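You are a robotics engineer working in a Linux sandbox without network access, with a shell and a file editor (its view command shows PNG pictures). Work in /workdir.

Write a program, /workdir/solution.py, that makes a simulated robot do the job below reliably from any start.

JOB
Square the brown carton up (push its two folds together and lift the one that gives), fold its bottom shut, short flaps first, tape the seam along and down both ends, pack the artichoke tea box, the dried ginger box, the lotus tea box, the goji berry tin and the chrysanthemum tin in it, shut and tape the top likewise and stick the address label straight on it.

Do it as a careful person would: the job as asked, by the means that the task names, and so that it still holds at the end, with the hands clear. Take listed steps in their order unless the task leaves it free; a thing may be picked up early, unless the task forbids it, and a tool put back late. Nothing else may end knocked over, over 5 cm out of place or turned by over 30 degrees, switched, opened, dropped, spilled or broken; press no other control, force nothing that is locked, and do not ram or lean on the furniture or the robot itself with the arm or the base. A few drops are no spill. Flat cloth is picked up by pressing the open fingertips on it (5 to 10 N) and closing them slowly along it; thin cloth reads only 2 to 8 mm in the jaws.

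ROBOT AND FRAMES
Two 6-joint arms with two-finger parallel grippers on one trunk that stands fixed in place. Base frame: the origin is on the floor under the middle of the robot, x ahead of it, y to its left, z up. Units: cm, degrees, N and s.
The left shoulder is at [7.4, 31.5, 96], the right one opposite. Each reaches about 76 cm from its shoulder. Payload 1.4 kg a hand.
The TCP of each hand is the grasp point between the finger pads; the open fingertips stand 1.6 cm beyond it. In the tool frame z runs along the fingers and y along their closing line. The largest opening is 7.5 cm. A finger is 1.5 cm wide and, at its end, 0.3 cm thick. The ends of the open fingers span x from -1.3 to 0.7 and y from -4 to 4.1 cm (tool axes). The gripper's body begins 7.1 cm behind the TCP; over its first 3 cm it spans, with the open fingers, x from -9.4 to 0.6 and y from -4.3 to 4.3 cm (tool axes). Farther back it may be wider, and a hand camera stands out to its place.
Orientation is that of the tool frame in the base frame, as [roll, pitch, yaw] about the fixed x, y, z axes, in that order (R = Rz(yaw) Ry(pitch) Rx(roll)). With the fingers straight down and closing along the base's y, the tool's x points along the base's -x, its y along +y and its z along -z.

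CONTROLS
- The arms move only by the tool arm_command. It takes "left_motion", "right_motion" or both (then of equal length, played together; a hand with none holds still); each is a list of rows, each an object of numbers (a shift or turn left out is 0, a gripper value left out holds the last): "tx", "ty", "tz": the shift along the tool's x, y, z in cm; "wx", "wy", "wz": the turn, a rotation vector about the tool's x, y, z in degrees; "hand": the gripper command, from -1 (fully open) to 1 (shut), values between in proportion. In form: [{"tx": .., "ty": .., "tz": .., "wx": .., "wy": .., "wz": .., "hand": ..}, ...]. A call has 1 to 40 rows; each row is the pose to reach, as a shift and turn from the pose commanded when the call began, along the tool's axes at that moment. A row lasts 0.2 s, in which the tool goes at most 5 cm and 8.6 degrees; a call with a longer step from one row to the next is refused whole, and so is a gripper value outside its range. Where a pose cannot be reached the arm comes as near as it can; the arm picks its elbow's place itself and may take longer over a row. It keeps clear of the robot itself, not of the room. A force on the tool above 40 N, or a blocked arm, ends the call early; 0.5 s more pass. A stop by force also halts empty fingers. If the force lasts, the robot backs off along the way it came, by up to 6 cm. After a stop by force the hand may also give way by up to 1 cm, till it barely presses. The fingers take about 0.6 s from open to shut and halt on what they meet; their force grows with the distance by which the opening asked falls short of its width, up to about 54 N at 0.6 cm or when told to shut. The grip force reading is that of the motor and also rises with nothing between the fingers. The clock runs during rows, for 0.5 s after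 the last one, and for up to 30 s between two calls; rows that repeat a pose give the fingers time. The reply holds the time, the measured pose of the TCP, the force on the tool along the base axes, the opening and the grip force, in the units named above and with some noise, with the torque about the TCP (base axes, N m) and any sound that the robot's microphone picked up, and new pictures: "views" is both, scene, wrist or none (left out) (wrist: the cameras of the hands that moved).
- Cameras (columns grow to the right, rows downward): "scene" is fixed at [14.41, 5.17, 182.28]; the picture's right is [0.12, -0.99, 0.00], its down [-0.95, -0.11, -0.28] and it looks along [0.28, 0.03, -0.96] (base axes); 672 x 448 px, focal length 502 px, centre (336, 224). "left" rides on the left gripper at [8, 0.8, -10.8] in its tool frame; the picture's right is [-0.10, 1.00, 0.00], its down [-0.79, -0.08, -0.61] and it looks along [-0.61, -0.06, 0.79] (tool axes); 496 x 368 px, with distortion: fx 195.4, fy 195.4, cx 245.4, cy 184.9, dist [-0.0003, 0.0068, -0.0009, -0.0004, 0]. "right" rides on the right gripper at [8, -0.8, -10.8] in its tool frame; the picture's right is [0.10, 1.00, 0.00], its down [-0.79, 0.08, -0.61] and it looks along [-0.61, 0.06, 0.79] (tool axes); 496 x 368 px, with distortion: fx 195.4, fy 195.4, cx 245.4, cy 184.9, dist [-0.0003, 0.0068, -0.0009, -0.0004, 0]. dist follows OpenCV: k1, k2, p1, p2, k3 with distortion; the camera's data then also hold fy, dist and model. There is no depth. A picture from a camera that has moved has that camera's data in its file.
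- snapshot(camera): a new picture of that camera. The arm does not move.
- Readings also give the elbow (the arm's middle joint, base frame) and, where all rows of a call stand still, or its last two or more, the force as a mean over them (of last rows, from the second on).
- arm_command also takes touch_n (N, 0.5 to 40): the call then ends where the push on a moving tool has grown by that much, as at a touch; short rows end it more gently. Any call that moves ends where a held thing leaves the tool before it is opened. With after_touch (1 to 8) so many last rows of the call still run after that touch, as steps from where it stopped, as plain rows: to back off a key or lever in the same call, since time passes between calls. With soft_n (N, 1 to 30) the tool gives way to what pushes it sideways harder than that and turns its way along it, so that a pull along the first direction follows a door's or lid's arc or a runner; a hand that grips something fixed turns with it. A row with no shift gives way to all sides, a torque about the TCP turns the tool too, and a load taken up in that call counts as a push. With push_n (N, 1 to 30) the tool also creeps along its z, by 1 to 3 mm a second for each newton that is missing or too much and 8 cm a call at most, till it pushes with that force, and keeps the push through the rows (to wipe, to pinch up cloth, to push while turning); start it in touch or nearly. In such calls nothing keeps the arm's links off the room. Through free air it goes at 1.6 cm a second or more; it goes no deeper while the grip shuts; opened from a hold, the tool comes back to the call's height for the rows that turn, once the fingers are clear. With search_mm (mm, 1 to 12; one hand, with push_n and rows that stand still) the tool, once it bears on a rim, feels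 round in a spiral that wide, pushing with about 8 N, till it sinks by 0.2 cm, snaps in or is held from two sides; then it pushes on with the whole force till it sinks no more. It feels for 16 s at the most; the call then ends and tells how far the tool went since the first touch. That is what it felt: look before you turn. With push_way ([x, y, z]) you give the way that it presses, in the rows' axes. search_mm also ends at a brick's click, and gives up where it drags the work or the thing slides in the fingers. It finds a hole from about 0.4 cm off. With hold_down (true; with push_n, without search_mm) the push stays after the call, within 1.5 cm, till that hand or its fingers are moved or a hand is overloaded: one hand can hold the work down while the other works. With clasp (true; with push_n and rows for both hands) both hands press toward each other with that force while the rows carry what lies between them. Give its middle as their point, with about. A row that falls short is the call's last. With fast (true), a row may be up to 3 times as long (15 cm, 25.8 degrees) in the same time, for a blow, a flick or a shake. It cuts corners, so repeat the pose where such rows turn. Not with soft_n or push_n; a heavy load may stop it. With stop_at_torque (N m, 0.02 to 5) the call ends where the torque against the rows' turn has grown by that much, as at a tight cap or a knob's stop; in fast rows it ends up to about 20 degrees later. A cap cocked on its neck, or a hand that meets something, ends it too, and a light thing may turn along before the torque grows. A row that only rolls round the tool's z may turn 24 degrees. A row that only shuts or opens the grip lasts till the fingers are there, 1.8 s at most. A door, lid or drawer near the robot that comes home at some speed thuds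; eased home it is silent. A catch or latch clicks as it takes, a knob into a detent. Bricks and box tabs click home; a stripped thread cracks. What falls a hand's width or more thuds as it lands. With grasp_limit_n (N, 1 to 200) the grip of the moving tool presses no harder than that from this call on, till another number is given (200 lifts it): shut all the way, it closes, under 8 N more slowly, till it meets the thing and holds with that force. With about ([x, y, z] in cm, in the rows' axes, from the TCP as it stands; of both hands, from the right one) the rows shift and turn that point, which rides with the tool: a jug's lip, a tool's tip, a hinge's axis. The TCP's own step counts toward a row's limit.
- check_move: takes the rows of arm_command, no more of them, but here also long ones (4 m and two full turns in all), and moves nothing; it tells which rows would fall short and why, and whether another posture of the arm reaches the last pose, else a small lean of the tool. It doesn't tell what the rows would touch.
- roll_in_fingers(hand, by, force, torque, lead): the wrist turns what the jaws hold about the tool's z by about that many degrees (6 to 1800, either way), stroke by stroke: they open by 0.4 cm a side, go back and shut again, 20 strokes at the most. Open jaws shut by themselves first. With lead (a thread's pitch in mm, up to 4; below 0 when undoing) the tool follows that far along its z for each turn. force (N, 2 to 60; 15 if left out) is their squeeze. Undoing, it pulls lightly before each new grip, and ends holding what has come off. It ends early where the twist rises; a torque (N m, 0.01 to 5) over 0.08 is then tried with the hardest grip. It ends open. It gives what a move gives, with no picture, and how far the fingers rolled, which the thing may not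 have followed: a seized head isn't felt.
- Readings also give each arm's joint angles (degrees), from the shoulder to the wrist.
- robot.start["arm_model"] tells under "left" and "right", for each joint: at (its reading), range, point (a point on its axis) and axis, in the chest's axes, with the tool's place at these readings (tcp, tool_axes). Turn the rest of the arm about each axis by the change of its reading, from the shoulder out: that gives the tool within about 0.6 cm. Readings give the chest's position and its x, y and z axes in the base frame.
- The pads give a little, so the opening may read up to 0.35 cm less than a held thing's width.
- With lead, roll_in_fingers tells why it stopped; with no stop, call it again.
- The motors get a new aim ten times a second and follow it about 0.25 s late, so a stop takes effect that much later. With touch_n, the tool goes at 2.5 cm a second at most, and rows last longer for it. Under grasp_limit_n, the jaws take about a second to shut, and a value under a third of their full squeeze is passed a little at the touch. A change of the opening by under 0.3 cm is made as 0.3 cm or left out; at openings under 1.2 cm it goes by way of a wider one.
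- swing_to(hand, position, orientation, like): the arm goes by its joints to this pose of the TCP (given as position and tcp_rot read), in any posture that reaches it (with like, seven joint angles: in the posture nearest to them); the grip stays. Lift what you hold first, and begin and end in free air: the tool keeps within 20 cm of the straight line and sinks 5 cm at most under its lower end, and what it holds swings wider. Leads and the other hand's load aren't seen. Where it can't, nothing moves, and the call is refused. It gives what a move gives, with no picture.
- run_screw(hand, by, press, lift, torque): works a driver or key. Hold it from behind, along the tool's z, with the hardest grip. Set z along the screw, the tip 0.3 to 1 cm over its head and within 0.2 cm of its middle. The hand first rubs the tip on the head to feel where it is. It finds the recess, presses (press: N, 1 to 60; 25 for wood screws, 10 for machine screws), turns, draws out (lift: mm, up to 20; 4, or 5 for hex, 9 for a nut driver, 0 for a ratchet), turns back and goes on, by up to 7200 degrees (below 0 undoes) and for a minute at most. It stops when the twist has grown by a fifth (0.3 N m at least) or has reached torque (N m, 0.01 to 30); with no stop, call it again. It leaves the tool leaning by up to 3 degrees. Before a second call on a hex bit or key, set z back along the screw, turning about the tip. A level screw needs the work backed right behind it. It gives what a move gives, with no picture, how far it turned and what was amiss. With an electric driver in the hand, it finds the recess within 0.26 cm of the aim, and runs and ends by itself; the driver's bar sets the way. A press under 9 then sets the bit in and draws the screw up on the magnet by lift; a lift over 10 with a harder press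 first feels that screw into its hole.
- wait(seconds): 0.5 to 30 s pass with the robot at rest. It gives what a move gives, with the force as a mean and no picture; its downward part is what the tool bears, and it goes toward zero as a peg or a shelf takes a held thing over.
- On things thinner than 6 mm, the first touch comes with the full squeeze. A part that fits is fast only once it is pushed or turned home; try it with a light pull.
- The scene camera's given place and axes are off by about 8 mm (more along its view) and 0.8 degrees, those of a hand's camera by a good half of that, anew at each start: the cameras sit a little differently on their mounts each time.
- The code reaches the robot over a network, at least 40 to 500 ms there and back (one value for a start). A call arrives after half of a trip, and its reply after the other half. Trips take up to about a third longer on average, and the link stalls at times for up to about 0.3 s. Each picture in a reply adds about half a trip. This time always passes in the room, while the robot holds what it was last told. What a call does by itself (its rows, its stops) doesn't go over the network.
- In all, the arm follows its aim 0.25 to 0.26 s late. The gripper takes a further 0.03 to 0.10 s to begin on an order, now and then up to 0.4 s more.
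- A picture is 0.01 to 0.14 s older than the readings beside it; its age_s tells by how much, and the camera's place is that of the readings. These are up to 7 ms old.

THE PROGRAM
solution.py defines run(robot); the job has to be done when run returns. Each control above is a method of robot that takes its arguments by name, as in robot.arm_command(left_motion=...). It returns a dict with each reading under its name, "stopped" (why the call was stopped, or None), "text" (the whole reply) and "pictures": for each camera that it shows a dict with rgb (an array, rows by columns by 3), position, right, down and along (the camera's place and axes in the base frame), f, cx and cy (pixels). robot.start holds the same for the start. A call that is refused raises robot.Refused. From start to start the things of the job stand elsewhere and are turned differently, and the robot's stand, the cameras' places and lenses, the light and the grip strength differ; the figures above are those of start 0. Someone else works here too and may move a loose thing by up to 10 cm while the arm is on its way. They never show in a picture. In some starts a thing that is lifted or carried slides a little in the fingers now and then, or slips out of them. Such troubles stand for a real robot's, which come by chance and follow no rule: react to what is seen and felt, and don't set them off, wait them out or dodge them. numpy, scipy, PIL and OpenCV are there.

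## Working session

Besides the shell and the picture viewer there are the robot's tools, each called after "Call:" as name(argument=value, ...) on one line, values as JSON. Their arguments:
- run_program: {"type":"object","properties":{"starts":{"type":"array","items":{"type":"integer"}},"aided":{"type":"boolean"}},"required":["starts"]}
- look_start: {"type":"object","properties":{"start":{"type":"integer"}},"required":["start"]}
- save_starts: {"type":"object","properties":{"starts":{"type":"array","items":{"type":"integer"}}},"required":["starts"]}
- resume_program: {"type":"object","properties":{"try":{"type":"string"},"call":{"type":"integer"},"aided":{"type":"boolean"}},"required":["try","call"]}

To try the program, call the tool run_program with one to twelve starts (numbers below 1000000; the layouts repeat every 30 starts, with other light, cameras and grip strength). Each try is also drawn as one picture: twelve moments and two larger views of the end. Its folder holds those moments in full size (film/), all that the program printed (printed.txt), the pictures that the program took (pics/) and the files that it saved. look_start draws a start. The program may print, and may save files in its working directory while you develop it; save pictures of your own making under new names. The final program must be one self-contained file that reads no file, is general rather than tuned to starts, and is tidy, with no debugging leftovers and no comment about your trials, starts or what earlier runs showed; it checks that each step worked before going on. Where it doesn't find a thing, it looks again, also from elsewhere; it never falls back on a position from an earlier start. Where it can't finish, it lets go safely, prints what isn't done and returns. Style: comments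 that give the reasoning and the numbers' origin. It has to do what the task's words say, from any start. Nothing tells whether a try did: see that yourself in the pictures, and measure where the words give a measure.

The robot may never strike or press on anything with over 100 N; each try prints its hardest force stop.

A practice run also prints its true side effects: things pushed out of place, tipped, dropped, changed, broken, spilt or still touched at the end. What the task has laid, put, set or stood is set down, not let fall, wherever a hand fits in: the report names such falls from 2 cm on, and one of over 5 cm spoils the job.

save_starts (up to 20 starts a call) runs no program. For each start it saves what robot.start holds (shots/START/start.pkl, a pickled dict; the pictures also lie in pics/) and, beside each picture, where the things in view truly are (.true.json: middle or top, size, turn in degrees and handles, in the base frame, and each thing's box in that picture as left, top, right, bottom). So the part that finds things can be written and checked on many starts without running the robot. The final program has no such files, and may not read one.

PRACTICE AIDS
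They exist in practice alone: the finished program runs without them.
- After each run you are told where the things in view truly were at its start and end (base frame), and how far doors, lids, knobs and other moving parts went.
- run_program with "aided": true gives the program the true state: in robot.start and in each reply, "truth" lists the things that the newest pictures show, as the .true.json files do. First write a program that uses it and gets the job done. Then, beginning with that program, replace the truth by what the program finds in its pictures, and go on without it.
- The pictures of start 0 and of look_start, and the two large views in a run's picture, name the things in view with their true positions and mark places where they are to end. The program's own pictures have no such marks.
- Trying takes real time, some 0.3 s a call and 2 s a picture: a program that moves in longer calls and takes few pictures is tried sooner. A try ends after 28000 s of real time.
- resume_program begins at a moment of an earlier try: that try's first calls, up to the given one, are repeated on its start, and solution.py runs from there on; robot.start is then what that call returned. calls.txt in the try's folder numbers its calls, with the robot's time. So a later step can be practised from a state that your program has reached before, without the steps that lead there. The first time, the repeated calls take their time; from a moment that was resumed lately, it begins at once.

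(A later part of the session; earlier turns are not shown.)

View /workdir/tmp/a.png

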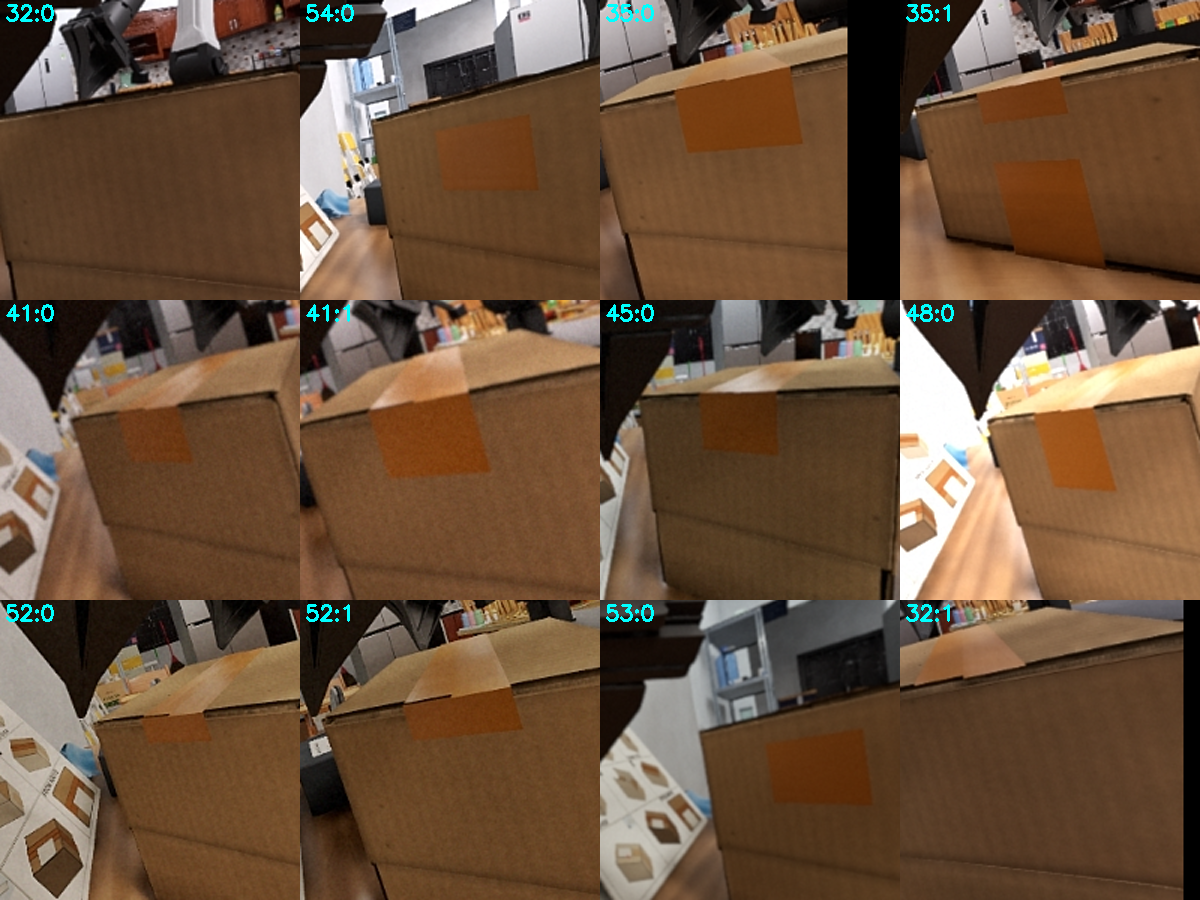

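```bash
cd /workdir; wc -l src/*.py; cat src/f_poses.py
```

```text
   113 src/a_geom.py
   115 src/b_arm.py
   218 src/c_move.py
   165 src/d_things.py
   398 src/e_fit.py
   188 src/e_see.py
    64 src/e_truth.py
   185 src/f_poses.py
   813 src/g_job.py
    56 src/z_dev.py
  2315 total


# ---------------------------------------------------------------- how the hands stand for each piece of work
# Each pose is given in the axes of what is worked on. The leans are those that keep the joints
# off their ends and the hand's body and camera off the flaps.

def tips(point, R, force=(0, 0, 0), at=None):
    return tip_at(vec(*point), R).pushing(force, at)


def dragging(floor, side, up=0):
    """A fingertip on the flat carton, near each end of its upper layer. Far out the hand has to
    point ahead; near the robot its camera would then meet the base plate."""
    pitch = np.interp(floor.p[0], [35, 45], [0, 15])
    if side == 'left':
        return floor @ tips((2.5, 7, 0.85 + up), tool(0, pitch, -15))
    return floor @ tips((2.5, -19, 1.2 + up), tool(20, pitch, 15))


LEFT_FOLD, RIGHT_FOLD = vec(0, 11.26, 0.15), vec(0, -26.8, 0.4)  # fingertips against the flat carton's folds
SPACER = 1.45  # with this opening and the outer finger on the table, the inner one meets the right fold halfway up


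def at_left_fold(point, push=0, down=0):
    return tips(point, tool(0, 8, -21), (0, -push, -down))


def at_right_fold(point, shear=FLAT, push=0, down=0, pitch=12):
    """The right fold swings about the far end of its wall."""
    return tips(point + WIDE * vec(0, cos(FLAT) - cos(shear), sin(shear) - sin(FLAT)), tool(0, pitch, 24), (0, push, -down))


def lifting(tilt, flap, along=4.5, hand=None, reach=0):
    """The right hand on the flap of the lying carton's upper wall, seen from the edge that the
    carton stands up about. The flap points at the robot (0) or up (90)."""
    hand = flap if hand is None else hand
    point = turn(tilt * Y) @ vec(-reach, 0, WIDE + 1.5 * CARD) + along * vec(-cos(flap), 0, sin(flap))
    return tips(point, frame(vec(cos(hand), 0, -sin(hand)) * cos(30) + Y * sin(30), -vec(sin(hand), 0, cos(hand))))


def hanging(reach):
    """How the carton is lifted clear: the tilt at which the hand is right over the edge, and how far beyond the edge's
    final place that should be. Once clear it swings to 75 degrees, which takes the edge back toward the robot."""
    return math.degrees(math.atan2(reach, WIDE + 1.5 * CARD)), 0.75 * (WIDE * sin(75) - reach * cos(75))


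def folding_short(side, angle, force=0, off=0):
    """A shut hand pushing a short flap (rim axes). Deeper in, it pushes nearer the hinge."""
    lean = 21 - angle / 11
    R = turn(-lean * X) @ tool(0, 33) if side == 'left' else turn(lean * X) @ tool(90, 20)
    along = max(4.6, 5.8 - 0.65 * (angle / 90) ** 2)
    return tips(on_flap(side, angle, along, 0.5 + off), R, -force * flap_normal(side, angle))


def holding_short(up=0, force=0):
    """The open left hand leans so that one fingertip presses the right flap down and the flank
    of the other the left flap. That spans 9.8 cm, and the gap between the flaps is 7.2."""
    R = turn(-25 * X) @ tool(0, 32)
    return Pose(vec(3.2, -5, up - 0.4) - R @ vec(0, -4.05, 1.6), R).pushing(-force * Z)


BOTH = 3.2  # the opening with which one hand holds both long flaps


def rolling(wall, angle, back=0, force=(0, 0, 0), hand=None, opening=CARD):
    """A hand that pinches a flap and turns with it, so that nothing shoves the carton: the left one for the
    short flaps, the right one from the end for the long flaps (low for the near one, to pass the end of the
    far one). If it turns less than the flap (hand), it is open and only its outer finger bears on the flap."""
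    hand = angle if hand is None else hand
    if wall in ('near', 'far'):
        upright, along = tool(90, 66 if wall == 'near' else 55), -(8 + back / 2) * Y
    else:
        upright, along = tool(0, 33), (1 - back / 2) * X
    face = on_flap(wall, angle, 5.7 + back, CARD / 2 + 0.3 * sin(angle - hand))
    return tips(face - opening / 2 * flap_normal(wall, hand) + along, turn(hand * np.cross(OUT[wall], Z)) @ upright, force)


def pressing(wall, angle=90, force=0):
    return rolling(wall, angle, 0, -force * flap_normal(wall, angle), 0, BOTH)


def holding_near(up=0, force=0):
    return tips((-2.2, 3, 0.45 + up), tool(0, 50), -force * Z)


def bracing(up=0, force=0):
    """The shut right hand steadies the carton from the far side of the seam, spun so that its wedge points away from the gun."""
    return tips((6.3, -9.5, 0.35 + up), tool(129, 74, 0, 75), -force * Z)


GUN_GRIP = Pose([-18.5, 3.1, -1], frame([sin(10), 0, -cos(10)], -Y))  # the left hand in the gun's axes


def gun_over(y, z, lean):
    """The gun with its roller over the seam (rim axes); it lays tape toward +y, and the handle leans that way."""
    along = -Z * cos(lean) - Y * sin(lean)
    return Pose([0, y, z], np.column_stack([along, np.cross(-X, along), -X]))


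TOP, END = CARD / 2 + ROLLER_R, LONG / 2 + CARD + ROLLER_R  # the roller's middle on the top and on an end wall
TAIL = -5.5  # how far the tape goes down each end, as on the instruction board
# The roller's way as (y, z, lean, push along y, push down, speed). It rounds both corners a little wide, since a roller
# caught on a corner shoves the carton. It lays no tape with the handle leaning far back from the wall's normal,
# and an upright gun brings its roll near the right elbow.
TAPE_RIGHT = [(-LONG / 2, TOP + 2.5, 12, 0, 0, 16), (-END - 1.7, TOP + 1, 6, 0, 0, 10), (-END - 1.7, -1, 0, 0, 0, 12),
              (-END - 1.7, TAIL + 1, -8, 0, 0, 12), (-END, TAIL + 1, -8, 0, 0, 3), (-END, TAIL + 1, -8, 4, 0, 4), (-END, -0.8, -8, 4, 0, 4),
              (-END, TOP + 1.2, 2, 0, 0, 5), (0.3 - LONG / 2, TOP + 1, 6, 0, 0, 6), (0.6 - LONG / 2, TOP, 6, 0, 5, 5)]
TAPE_TOP = [(-5, TOP, 10, 1, 5, 5), (2, TOP, 20, 1, 5, 6), (5, TOP, 32, 1, 5, 8), (8, TOP, 46, 0.5, 5, 8)]
LEAN, PUSH = 86, 5
TAPE_LEFT = [(10.4, TOP, 56, 0, 4, 8), (END + 0.9, TOP, 68, 0, 0, 8), (END + 0.9, -1, LEAN - 6, 0, 0, 8), (END, -1.2, LEAN - 2, -PUSH, 0, 4),
             (END, TAIL, LEAN, -PUSH, 1, 4), (END, TAIL - 0.2, LEAN, -PUSH, 1, 0.5), (END + 2.5, TAIL, LEAN, 0, 0, 8), (END + 3, 7, 45, 0, 0, 16)]


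def aloft(hand):
    """Held level, the gun bends the wrist by 8 degrees, and at the end of a call the robot may take
    that for a blocked arm. So in free air the hand dips (rim axes), which shortens the gun's lever by a third."""
    return Pose(hand.p - [6, 0, 3], turn(35 * Y) @ hand.R)


CLASPS = dict(left=(1, 38, 25, 45), right=(-1, 40, 60, 120))


def clasping(side, force=0, off=0):
    """A fingertip against an end wall, seen from the point midway between the hands. The rest
    of the hand stays beyond the wall's plane, so that the carton can turn past it."""
    sign, lean, swing, spin = CLASPS[side]
    back = vec(-cos(swing), 0, sin(swing))
    R = frame(-sign * Y * sin(lean) - back * cos(lean), np.cross(back, Y)) @ turn(spin * Z)
    return tips(sign * (LONG / 2 + CARD + 0.3 + off) * Y, R, -sign * force * Y)


# The clasp lies this far from the far wall and over the table: level with the carton's centre of
# gravity and 4.5 cm on this side of it, so that the lifted carton tips away by its own weight.
CLASP_BACK, CLASP_UP = 12.4, 11.6


def laying_down(start, end):
    """The point between the hands while they lift the standing carton, tip it and let it down on its far wall."""
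    first = start @ Pose([WIDE / 2 + CARD - CLASP_BACK, 0, CLASP_UP])
    foot = end @ Pose(-(HIGH / 2 + FLAP) * X)
    arc = [foot @ Pose(turn(tilt * Y) @ vec(-CLASP_BACK, 0, CLASP_UP) + up * Z, turn(hands * Y))
           for tilt, hands, up in ((35, 42, 2.4), (45, 44, 0.6), (55, 44, 0), (67, 44, 0), (79, 44, 0), (90, 44, 0))]
    middle = first.toward(arc[0], 0.4)
    return [first, first + 1.5 * Z, middle + (arc[0].p[2] - 1.5 - middle.p[2]) * Z] + arc


FLOOR = 1.5 * CARD - HIGH  # of the upright carton, below its rim
# Places in the carton as (x, y, pitch), in two rows. The hand is 20 cm long in a 22 cm opening,
# so it reaches the ends pitched, with its camera toward the middle.
SLOTS = {'box': [(3.5, 6, 35), (3.5, -6, 35), (-3.5, 6.4, 35)], 'tin': [(-3.5, -0.3, 0), (-3.5, -7.2, 37)]}
GRIP_UP = 0.8  # the TCP over the middle of a thing
PAD = 0.6  # the middle of an upright finger's pad lies this far beside the TCP
OVER_FLAPS = HIGH + FLAP + 1


def packing(slot, up=0):
    """The hand comes down in the middle. Below, it leans so that its outer finger runs along the wall
    and the wrist's motor keeps off the far flap."""
    x, y, pitch = slot
    share = np.interp(up, [5, 11], [1, 0])
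    lean = share * (12 if x > 0 else -8) + np.interp(up, [11, OVER_FLAPS], [0, 14])
    return Pose([share * x, y, FLOOR + BOX[2] / 2 + GRIP_UP + 0.3 + up], turn(-lean * Y) @ tool(90 * np.sign(y), pitch))


# The right hand's ways to pinch the label, in the label's axes, the most level first. It overhangs the feeder's peel plate by 2.4 cm.
PINCHED = 1.5
LABEL_GRIPS = [tip_at(vec(PINCHED - LABEL[0] / 2, 0, 0.2), tool(yaw, pitch, 0, 90)) for pitch in (66, 58, 50) for yaw in (0, 12, -12, 24, -24)]
LABEL_PLACE = Pose([3.1, 0, CARD / 2], turn(90 * Z))  # beside the seam and along it (rim axes), as on the instruction board


def tilted(grip, pitch):
    """The same grip with the fingers turned to another pitch about the pinch."""
    pinch = Pose((PINCHED - LABEL[0] / 2) * X)
    return pinch @ Pose(R=turn((math.degrees(math.acos(-grip.R[2, 2])) - pitch) * Y)) @ pinch.inv() @ grip


def labelling(grip, up):
    """The hand that holds the label's near end so far over its place, while the far end lies there."""
    free = LABEL[0] - PINCHED
    return LABEL_PLACE @ (tilted(grip, 64) + (free - math.sqrt(free ** 2 - min(up, 4) ** 2), 0, 0.5 + up))


def smoothing(along, across, up=0, force=0):
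    """The shut left hand on the label."""
    return tips(LABEL_PLACE @ vec(along, across, 0.3 + up), tool(0, 30, -12), -force * Z)
```

```bash
cd /workdir; sed -n 1,420p src/g_job.py
```

```text
# ---------------------------------------------------------------- the job

REST = dict(left=Pose([27, 36, 102], tool(-35, 25)), right=Pose([27, -36, 102], tool(35, 25)))
LOOKOUTS = [REST] + [dict(left=Pose([x, y, z], tool(-yaw, pitch)), right=Pose([x, -y, z], tool(yaw, pitch)))
                     for x, y, z, yaw, pitch in ((27, 47, 99, 35, 15), (38, 26, 103, 10, 28))]
SHUT = dict(left=0, right=0)
ATTEMPTS = 5


class Job:
    """Each step starts from what was last seen, so that it can be taken up again after a mishap."""

    def __init__(self, robot):
        self.world = World()
        self.arms = Arms(robot, self.world.obstacles)
        self.eyes = Eyes(robot, self.arms, self.world)
        self.homes = {}  # where each thing was picked up
        self.packed, self.label_grip = [], None
        self.maybe = []  # the other states that the carton may be in if a step goes wrong
        self.flaps_held = self.taped = False

    @property
    def carton(self):
        return self.world.carton

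    def steps(self):
        return [('finding the things', self.survey),
                ('squaring the carton', self.square),
                ('standing it bottom up', self.stand_bottom_up),
                ('folding the bottom shut', self.fold_shut),
                ('taping the bottom', self.tape),
                ('laying it on its side', self.lay_down),
                ('standing it upright', self.stand_upright),
                ('packing', self.pack),
                ('folding the top shut', self.fold_shut),
                ('taping the top', self.tape),
                ('sticking the label on', self.stick_label),
                ('smoothing the label', self.smooth_label)]

    def attempt(self, step):
        for tries in range(ATTEMPTS):
            try:
                if tries:
                    self.let_go(keep=['address label'])  # it would cling to the fingers
                    self.take_stock()
                step()
                self.maybe = []
                return
            except Trouble as trouble:
                note('TROUBLE', trouble); film(self)  #D
                if tries == ATTEMPTS - 1:
                    raise

    # ------------------------------------------------------------ looking

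    def survey(self):
        for poses in LOOKOUTS:
            self.arms.travel(SHUT, **poses)
            before = self.eyes.save()
            missing = self.eyes.survey()
            note('missing', missing)  #D
            if not missing:
                for name in ('carton', *LOOSE): show_look(self, name)  #D
                return
            self.eyes.restore(before)
        raise Trouble('cannot find the ' + ', '.join(missing))

    def take_stock(self):
        if self.carton:
            for poses in LOOKOUTS:
                self.arms.travel(SHUT, **poses)
                found = self.eyes.look_at_carton(others=self.maybe, scan=() if self.carton.lying or self.taped else OUT, within=18)
                show_look(self, 'carton')  #D
                if found:
                    return
            raise Trouble('cannot find the carton')

    def see(self, **doubts):
        found = self.eyes.look_at_carton(**doubts)
        show_look(self, 'carton')  #D
        if not found:
            raise Trouble('the carton is not as expected')

    def approach(self, opening=None, scan=(), **goals):
        """Go to poses near the carton and look at it from there."""
        place = self.carton.place
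        self.arms.travel(opening, **goals)
        self.see(scan=scan)
        far, round_ = place.gap(self.carton.place)
        if far > 3 or round_ > 12:
            raise Trouble('the carton has moved')

    def reach_for(self, name, side, opening, choose_way):
        """Bring the open fingers round a thing, again if it has been moved meanwhile.
        The way there, in the thing's axes, starts where the hand looks at it and ends in the grip. Gives the grip."""
        arms, places = self.arms, self.world.places
        for _ in range(5):
            *lead, grip = choose_way()
            arms.travel({side: opening}, **{side: places[name] @ lead[0]})
            if self.stays(name, side, grip, 2):
                place = places[name]
                arms.try_move(**{side: [place @ pose for pose in (*lead[1:], grip)]}, speed=7, rest=1)
                show(self, 'round', name)  #D
                if arms.tip(side)[2] < (place @ grip @ TIP)[2] + 1.5 and self.stays(name, side, grip, 1.5):
                    return grip
                arms.try_move(**{side: [place @ pose for pose in lead[::-1]]}, speed=10)
            self.seek(name)
        raise Trouble('the %s does not stay in place' % name)

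    def stays(self, name, side, grip, within):
        before = self.world.places[name]
        found = self.eyes.look_at(name, 'scene', side)
        show_look(self, name)  #D
        after = self.world.places[name]
        return found and norm(after @ grip.p - before @ grip.p) < within and before.gap(after)[1] < 12

    def seek(self, name):
        """A good may also have fallen into the carton."""
        for poses in LOOKOUTS + [dict(left=self.carton.rim @ packing(slot, OVER_FLAPS)) for slot in SLOTS['box'][:2] if name in GOODS]:
            self.arms.travel(**poses)
            found = self.eyes.look_at(name, *CAMERAS, within=100)
            show_look(self, name)  #D
            if found and self.in_carton(name):
                raise Trouble('the %s has fallen into the carton' % name)
            if found:
                return
        raise Trouble('cannot find the ' + name)

    def viewpoint(self, side, point, normal):
        """A comfortable pose from which a hand's camera looks squarely at a point, past its fingers."""
        arms, mount = self.arms, self.eyes.mount[side]
        poses, merits = [], []
        for _ in range(500):
            way = unit(normal + 0.5 * Z + arms.dice.normal(0, 0.4, 3))
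            eye = point + arms.dice.uniform(17, 28) * way
            R = tool(heading(point - eye) + arms.dice.uniform(-45, 45), arms.dice.uniform(0, 55), arms.dice.uniform(-15, 15))
            pose = Pose(eye - R @ mount.p, R)
            across, down, ahead = (pose @ mount).inv() @ point
            if abs(across) < 0.9 * ahead and -0.65 * ahead < down < 0.5 * abs(across) - 0.2 * ahead:
                poses.append(pose)
                merits.append(way @ normal - pose.gap(arms.goal[side])[0] / 150)
        eases = arms.ease(side, poses, self.world.obstacles(), hand_balls(arms.width(side)))
        note('place view ease %.1f' % eases[int(np.argmax(np.minimum(eases, 3) + merits))])  #D
        return poses[int(np.argmax(np.minimum(eases, 3) + merits))]

    # ------------------------------------------------------------ holding and letting go

    def hold(self, name, side, grip, balls):
        place, home = self.world.places[name], self.homes.get(name)
        if not home or home.gap(place)[0] > 3:
            self.homes[name] = place
        self.world.places[name], self.world.holder[name] = grip.inv(), side
        self.eyes.doubt(name, SLIDE, anew=True)
        self.arms.held[side] = np.c_[grip.inv() @ balls[:, :3], balls[:, 3]]

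    def release(self, name, place):
        side = self.world.holder.pop(name)
        self.world.places[name] = place
        self.eyes.doubt(name, on_table(1, 8 * (name not in TINS)), anew=True)
        self.arms.load[side], self.arms.held[side] = None, np.zeros((0, 4))

    def check_held(self, name):
        if self.arms.width(self.world.holder[name]) < GRIPPED[name] - 1:
            self.release(name, self.homes[name])
            raise Trouble('the %s has slipped out' % name)

    def put_back(self, name):
        arms, side = self.arms, self.world.holder[name]
        home = self.homes[name] @ self.world.places[name].inv()
        arms.travel(**{side: home + 8 * Z})
        arms.try_move(**{side: [home + 2.5 * Z, home]}, speed=7)
        self.release(name, self.homes[name])
        arms.try_move(**{side: home}, speed=4)
        arms.grip(side, min(GRIPPED[name] + 2.6, 7.5), grasp_limit_n=200)
        arms.try_move(**{side: home + 9 * Z}, speed=12)
        self.eyes.look_at(name, 'scene', side)
        show_look(self, name)  #D

    def let_go(self, keep=()):
        """Draw both hands back from whatever they touch, and put back what they hold."""
        arms, holder = self.arms, self.world.holder
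        self.flaps_held = False
        if self.carton and not self.taped:  # folded flaps spring back by two fifths, and the long ones hold the short ones down
            pinned = self.flap('near') > 36
            for wall in OUT:
                rest = SPRUNG if wall in ('near', 'far') else 90 if pinned else 66
                self.carton.set_flaps(min(self.flap(wall), rest), wall)
        for side in SIDES:
            pose = arms.pose(side)
            if side not in holder.values() and 0.1 < arms.width(side) < 1:
                arms.try_move(**{side: pose}, opening={side: 2}, rest=2)
            if pose.gap(REST[side])[0] > 5:
                pose = pose @ Pose(-3.5 * Z * (side not in holder.values()))
                arms.try_move(**{side: [pose + 0.5 * Z, pose + 6 * Z]}, speed=8)
        for name in sorted(set(holder) - set(keep)):
            self.check_held(name)
            self.put_back(name)
        arms.travel(SHUT, **REST)

    # ------------------------------------------------------------ where to work

    def ease(self, hands, shapes=(), hold=(), without=()):
        """How comfortable each of some plans is, in cm: the least gap between the room and the hands'
        poses, the carton's shapes or (on the table) the points in hold. hands: (side, balls, poses of each plan)."""
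        blocks = self.world.room(without)
        eases = [self.arms.ease(side, [p for plan in plans for p in plan], blocks, balls).reshape(len(plans), -1).min(1)
                 for side, balls, plans in hands]
        if len(shapes):
            eases += [block.gap(np.array(shapes)) for block in blocks]
        if len(hold):
            eases.append(self.world.from_edge(np.array(hold)).min(1))
        return np.min(eases, axis=0)

    def best_place(self, ease, guess, spread=(3, 3, 5), pull=0.03):
        """A random search, ever finer, for a place that is comfortable (3 cm is plenty) and near the guess."""
        guess = best = vec(*guess.p[:2], yaw_of(guess))
        for scale, count in ((2, 100), (1, 40), (0.6, 30), (0.35, 30), (0.2, 20)):
            tries = np.vstack([best, best + self.arms.dice.normal(0, scale, (count, 3)) * spread])
            eases = np.minimum(ease([spot(*t) for t in tries]), 3)
            pick = np.argmax(eases - pull * np.linalg.norm((tries - guess) * [1, 1, 0.4], axis=1))
            best = tries[pick]
        note('place', f1(best), 'ease %.1f' % eases[pick])  #D
        return spot(*best), eases[pick]

    def ease_at(self, places, hands, shape, hold=(), without=()):
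        """The same for work whose poses, shape and footing are given in the axes of its place."""
        return self.ease([(side, balls, [[place @ p for p in poses] for place in places]) for side, balls, poses in hands],
                         [np.c_[place @ shape[:, :3], shape[:, 3]] for place in places],
                         [place @ np.array(hold) for place in places] if len(hold) else (), without)

    # ------------------------------------------------------------ squaring

    def ease_to_square(self, floors):
        return np.max([self.ease_to_push(floors, pitch) for pitch in (12, 26)], axis=0)

    def ease_to_push(self, floors, pitch):
        right = [at_right_fold(RIGHT_FOLD - Y * (shear == FLAT), shear, pitch=pitch) for shear in (FLAT, 20, 45, 90)]
        hands = [('left', hand_balls(0), [at_left_fold(LEFT_FOLD + Y)]), ('right', hand_balls(SPACER), right)]
        shape = Carton(Pose(-WIDE / 2 * Y)).points()
        return self.ease_at(floors, hands, shape, [LEFT_FOLD - 2 * X, RIGHT_FOLD - 2 * X])

    def ease_to_overbend(self, floors):
        edge = Pose((HIGH / 2 + FLAP) * X)
        hands = [('left', hand_balls(0), [at_left_fold(LEFT_FOLD + Y)]),
                 ('right', hand_balls(SPACER), [at_right_fold(RIGHT_FOLD, shear) for shear in (90, 135)]),
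                 ('right', hand_balls(5), [edge @ lifting(0, 0, along, 30, HIGH + FLAP) for along in (4.3, 10.5)])]
        shape = np.vstack([Carton(Pose(-WIDE / 2 * cos(shear) * Y), shear=shear).points() for shear in (90, 135)])
        return self.ease_at(floors, hands, shape, [LEFT_FOLD - 4 * X, -LEFT_FOLD - 4 * X])

    def square(self):
        for force in (17, 22, 27):
            if self.carton.shear < 8:
                self.drag_into_place()
            if abs(self.carton.shear - 90) > 12:
                self.push_folds(force)
            if abs(self.carton.shear - 90) < 12:
                return
        raise Trouble('the carton does not stay square')

    def drag_into_place(self):
        """The hands need room beside both folds."""
        arms = self.arms
        goal, best = self.best_place(self.ease_to_square, self.carton.floor.toward(spot(41, -1, 0), 0.5))
        for _ in range(4):
            floor = self.carton.floor
            if self.ease_to_square([floor])[0] > min(0.6 * best, best - 0.3, 1.5):
                return
            self.approach(SHUT, **{s: dragging(floor, s, 7) for s in SIDES})
            floor = self.carton.floor
            way = self.drag_way(floor, goal)
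            arms.try_move(**{s: [dragging(floor, s, 2), dragging(floor, s, -0.6)] for s in SIDES}, speed=10)
            pressed = {s: [dragging(floor, s).pushing(-4.5 * Z)] for s in SIDES}
            for place in way:
                for s in SIDES:
                    pose = dragging(place, s)
                    slide = pose.p - pressed[s][-1].p
                    pressed[s].append(pose.pushing(2.4 * slide / max(norm(slide), 0.3) - 4.5 * Z))
            arms.try_move(**pressed, speed=8, spin=15)
            arms.move(**{s: [Pose(arms.pose(s).p, arms.goal[s].R) + up * Z for up in (0, 7)] for s in SIDES})
            self.carton.place = goal @ Pose(-WIDE / 2 * Y)
            self.see()

    def drag_way(self, start, goal):
        """Straight, or round a corner if the flat carton would brush something."""
        shape, ways = Carton(Pose(-WIDE / 2 * Y)).points(), []
        for along_x, along_y, turned in ((0.5, 0.5, 0.5), (1, 0, 0), (1, 0, 1), (0, 1, 0), (0, 1, 1), (0, 0, 1)):
            via = Pose(start.p + (goal.p - start.p) * [along_x, along_y, 0], start.toward(goal, turned).R)
            ways.append([start.toward(via, 0.5), via, via.toward(goal, 0.5), goal])
        eases = [min(self.ease_at(way, [], shape).min(), 1.5) for way in ways]
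        return ways[int(np.argmax(eases))]

    def push_folds(self, force):
        """Push the folds together and lift the right one; then bend the walls past square, as they spring back."""
        arms, floor, start = self.arms, self.carton.floor, self.carton.shear if self.carton.shear > 8 else FLAT
        pitch = max((12, 19, 26), key=lambda pitch: min(self.ease_to_push([floor], pitch)[0], 2))
        note('pitch', pitch, '%.1f' % self.ease_to_push([floor], pitch)[0])  #D

        def both(left, right, shear, push, down=0):
            return dict(left=floor @ at_left_fold(left, push, 2), right=floor @ at_right_fold(right, shear, push, down, pitch))

        def beside(left, right, *ups):
            return dict(left=[floor @ at_left_fold(left + Y + up * Z) for up in ups],
                        right=[floor @ at_right_fold(right - Y + up * Z, start, pitch=pitch) for up in ups])

        def tips_at():
            return [floor.inv() @ arms.tip(side) for side in SIDES]

        def back_off():
            arms.move(**beside(left, right, 0.5, 7), speed=10)
            self.see(others=self.maybe)

        left, right = LEFT_FOLD, RIGHT_FOLD
        self.approach(dict(left=0, right=SPACER), **{s: poses[0] for s, poses in beside(left, right, 6).items()})
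        floor = self.carton.floor
        self.maybe = [Carton(floor @ Pose(-WIDE / 2 * cos(shear) * Y), shear=shear) for shear in (FLAT, 15, 30, 50, 70, 90)]
        if start == FLAT:  # the folds are 3 mm thin, so the fingertips take their height from the table
            arms.try_move(**beside(left, right, 2, -0.9), speed=4)
            left, right = (vec(*fold[:2], tip[2]) for fold, tip in zip((left, right), tips_at()))
            show(self, 'landed', f1(left), f1(right))  #D
            if left[2] > LEFT_FOLD[2] + 0.7 or right[2] > RIGHT_FOLD[2] + 0.8 + 0.7 * sin(pitch):
                return back_off()
            arms.try_move(**both(left, right, FLAT, 3, 2), speed=5)
            arms.try_move(**both(left, right, FLAT, 6), speed=5)
            left, right = tips_at()
            show(self, 'touch', f1(left), f1(right))  #D
            for shear, push in ((10, 10), (11, force), (20, 0.7 * force), (35, 8)):
                arms.try_move(**both(left, right, shear, push, push * sin(shear) / 2.5), speed=6, rest=2 if shear < 20 else 0)
                nearer = norm(left - right) - norm(np.subtract(*tips_at()))
                show(self, 'th%d' % shear, 'span %.2f' % nearer)  #D
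                if nearer > 3:  # a finger has slipped over its fold
                    break
            if not 0.9 < nearer < 3:  # the folds come 1.7 cm nearer if it has opened this far
                arms.try_move(**both(left, right, FLAT, 2), speed=8)
                return back_off()
        else:
            arms.try_move(**beside(left, right, 2, 0), speed=4)
            arms.try_move(**both(left, right, start, 3), speed=4)
        rising = [both(left, right, *stage) for stage in ((35, 8, 1.8), (55, 5.6, 3.6), (75, 4.8, 4.2), (90, 4.5, 4.6)) if stage[0] >= min(start, 90)]
        arms.try_move(**{s: [poses[s] for poses in rising] for s in SIDES}, speed=8)
        self.overbend(floor, left, right)

    def overbend(self, floor, left, right):
        """With a fingertip at each fold of the squared carton; left and right are where they met the flat one."""
        arms = self.arms
        floor, _ = self.best_place(self.ease_to_overbend, floor)
        arms.try_move(left=floor @ at_left_fold(left, 5.5, 1), right=floor @ at_right_fold(right, 90, 3.5, 4.6), speed=6, spin=10)
        show(self, 'shift')  #D

        def leaning(shear, onward, inward):
            return floor @ at_right_fold(right, shear, onward * sin(shear) + inward * cos(shear), inward * sin(shear) - onward * cos(shear))

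        # From here the right hand's own weight on the wall keeps the carton from sliding.
        arms.try_move(left=floor @ at_left_fold(left, 2, 1), right=leaning(100, 2.5, 7), speed=6)
        arms.move(left=[floor @ at_left_fold(left + [0, 1, 1]), floor @ at_left_fold(left + [0, 4, 9])], speed=12)
        self.world.carton = Carton(floor @ Pose(-WIDE / 2 * cos(100) * Y), shear=100)
        arms.travel(left=REST['left'])
        arms.try_move(right=[leaning(shear, 2.5, inward) for shear, inward in ((112, 5), (125, 4), (135, 3.5))], speed=8)
        show(self, 'over')  #D
        arms.wait(8)  # the creases give a little more with time
        arms.move(right=[floor @ at_right_fold(right, shear, 0, down) for shear, down in ((125, 3), (112, 2), (100, 1.5), (90, 1))]
                  + [floor @ at_right_fold(right + [0, -4, 4], 90)], speed=8)
        self.world.carton = Carton(floor, shear=90)
        self.see(others=self.maybe)

    # ------------------------------------------------------------ turning the carton

    def ease_to_work(self, places, upright):
        """For all that is done to the standing carton."""
        carton = Carton(Pose(), lying=False, shear=90)
        carton.flaps['lower', 'near'] = 90 * upright
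        rim, shut, gun = carton.rim, hand_balls(0), np.vstack([hand_balls(2.2), np.c_[GUN_GRIP.inv() @ GUN_BALLS[:, :3], GUN_BALLS[:, 3]]])
        edge = rim.inv() @ Pose(-(WIDE / 2 + CARD) * X)
        over, ahead = hanging(rim.p[2])
        stood = [edge @ lifting(90, 87, along, reach=rim.p[2]) + X for along in (4.5, 9.5)] + [edge @ lifting(over, 87, reach=rim.p[2]) + (ahead, 0, 3)]
        taping = [gun_over(*station[:3]) @ GUN_GRIP for station in (TAPE_RIGHT[1], TAPE_RIGHT[3], TAPE_LEFT[2], *TAPE_LEFT[-3:-1])]
        hands = [('left', shut, [folding_short('left', 0, off=2), holding_short(9.5), holding_near(), rolling('left', 40), rolling('right', 0, 4)]),
                 ('right', shut, [folding_short('right', 0, off=2), rolling('near', 0, 4), rolling('near', 60), rolling('far', 0, 4), rolling('far', 60),
                                  pressing('near'), pressing('far'), bracing(3)] + stood)]
        if upright:
            hands.append(('left', shut, [packing(slot, up) for slot in SLOTS['box'] + SLOTS['tin'] for up in (0, 5, OVER_FLAPS)]))
        else:
            hands += [(s, shut, [rim.inv() @ laying_down(Pose(), Pose())[0] @ clasping(s, off=2)]) for s in SIDES]
        swept = np.vstack([carton.points(), beads((-10.5, -11, 3), (-10.5, 11, 3), 0, 5), beads((10, -11, 10), (10, 11, 10), 0, 5)])  # as it swings
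        corners = [(-8.5, -4, 0), (0, -12, 0), (8.5, -12, 0)]  # the nearest corner may stand over the table's edge
        with_gun = self.ease_at(places, [('left', gun, [rim @ p for p in taping])], swept, without=['tape gun', *(GOODS if upright else ())])
        others = self.ease_at(places, [(s, b, [rim @ p for p in poses]) for s, b, poses in hands], swept, corners)
        bodies = [self.arms.chain[s].body(self.arms.chain[s].solve([place @ rim @ pose for place in places]), balls)
                  for s, balls, pose in (('left', gun, taping[0]), ('right', shut, bracing()))]
        return np.min([with_gun, others, gap_between(*bodies) - 3], axis=0)  # the gun's roll comes near the right elbow

    def stand_bottom_up(self):
        self.stand_up(False)

    def stand_upright(self):
        self.stand_up(True)

    def stand_up(self, upright):
        """Lift the lying carton by its upper flap till it hangs, and set it down on its far end."""
        if not self.carton.lying:
            return
        if abs(self.carton.shear - 90) > 12:
            self.square()
        arms = self.arms
        place, _ = self.best_place(lambda places: self.ease_to_work(places, upright), spot(42, 1, -38), (2, 2, 4))
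        beyond = HIGH / 2 + (CARD / 2 if upright else FLAP)
        reach = beyond + HIGH / 2
        self.approach(dict(right=5), left=REST['left'], right=self.carton.place @ Pose(beyond * X) @ lifting(0, 0, 10.5, 30, reach) + 2 * Z)
        self.maybe = [self.carton.copy(), self.carton.copy(place=place @ Pose(-(WIDE / 2 + beyond) * X)), self.carton.copy(place=place, lying=False)]
        start, end = self.carton.place @ Pose(beyond * X), place @ Pose(-(WIDE / 2 + CARD - 0.6) * X)
        arms.move(right=start @ lifting(0, 0, 4.3, 30, reach), speed=8)
        arms.move(right=start @ lifting(0, 15, 4.3, 30, reach), opening=dict(right=2), speed=8)
        arms.move(right=start @ lifting(0, 30, reach=reach), opening=dict(right=0), rest=3)
        show(self, 'pinch')  #D
        if not 0.1 < arms.width('right') < 0.8:
            raise Trouble('the flap is not between the fingers')
        over, ahead = hanging(reach)
        arms.try_move(right=[start.toward(end @ Pose((ahead - 3) * X), share) @ lifting(over * share, 30 + 57 * share, reach=reach) for share in (0.33, 0.66, 1)]
                      + [end @ (lifting(over, 87, reach=reach) + (ahead, 0, 2.7))], speed=10, rest=3)
```

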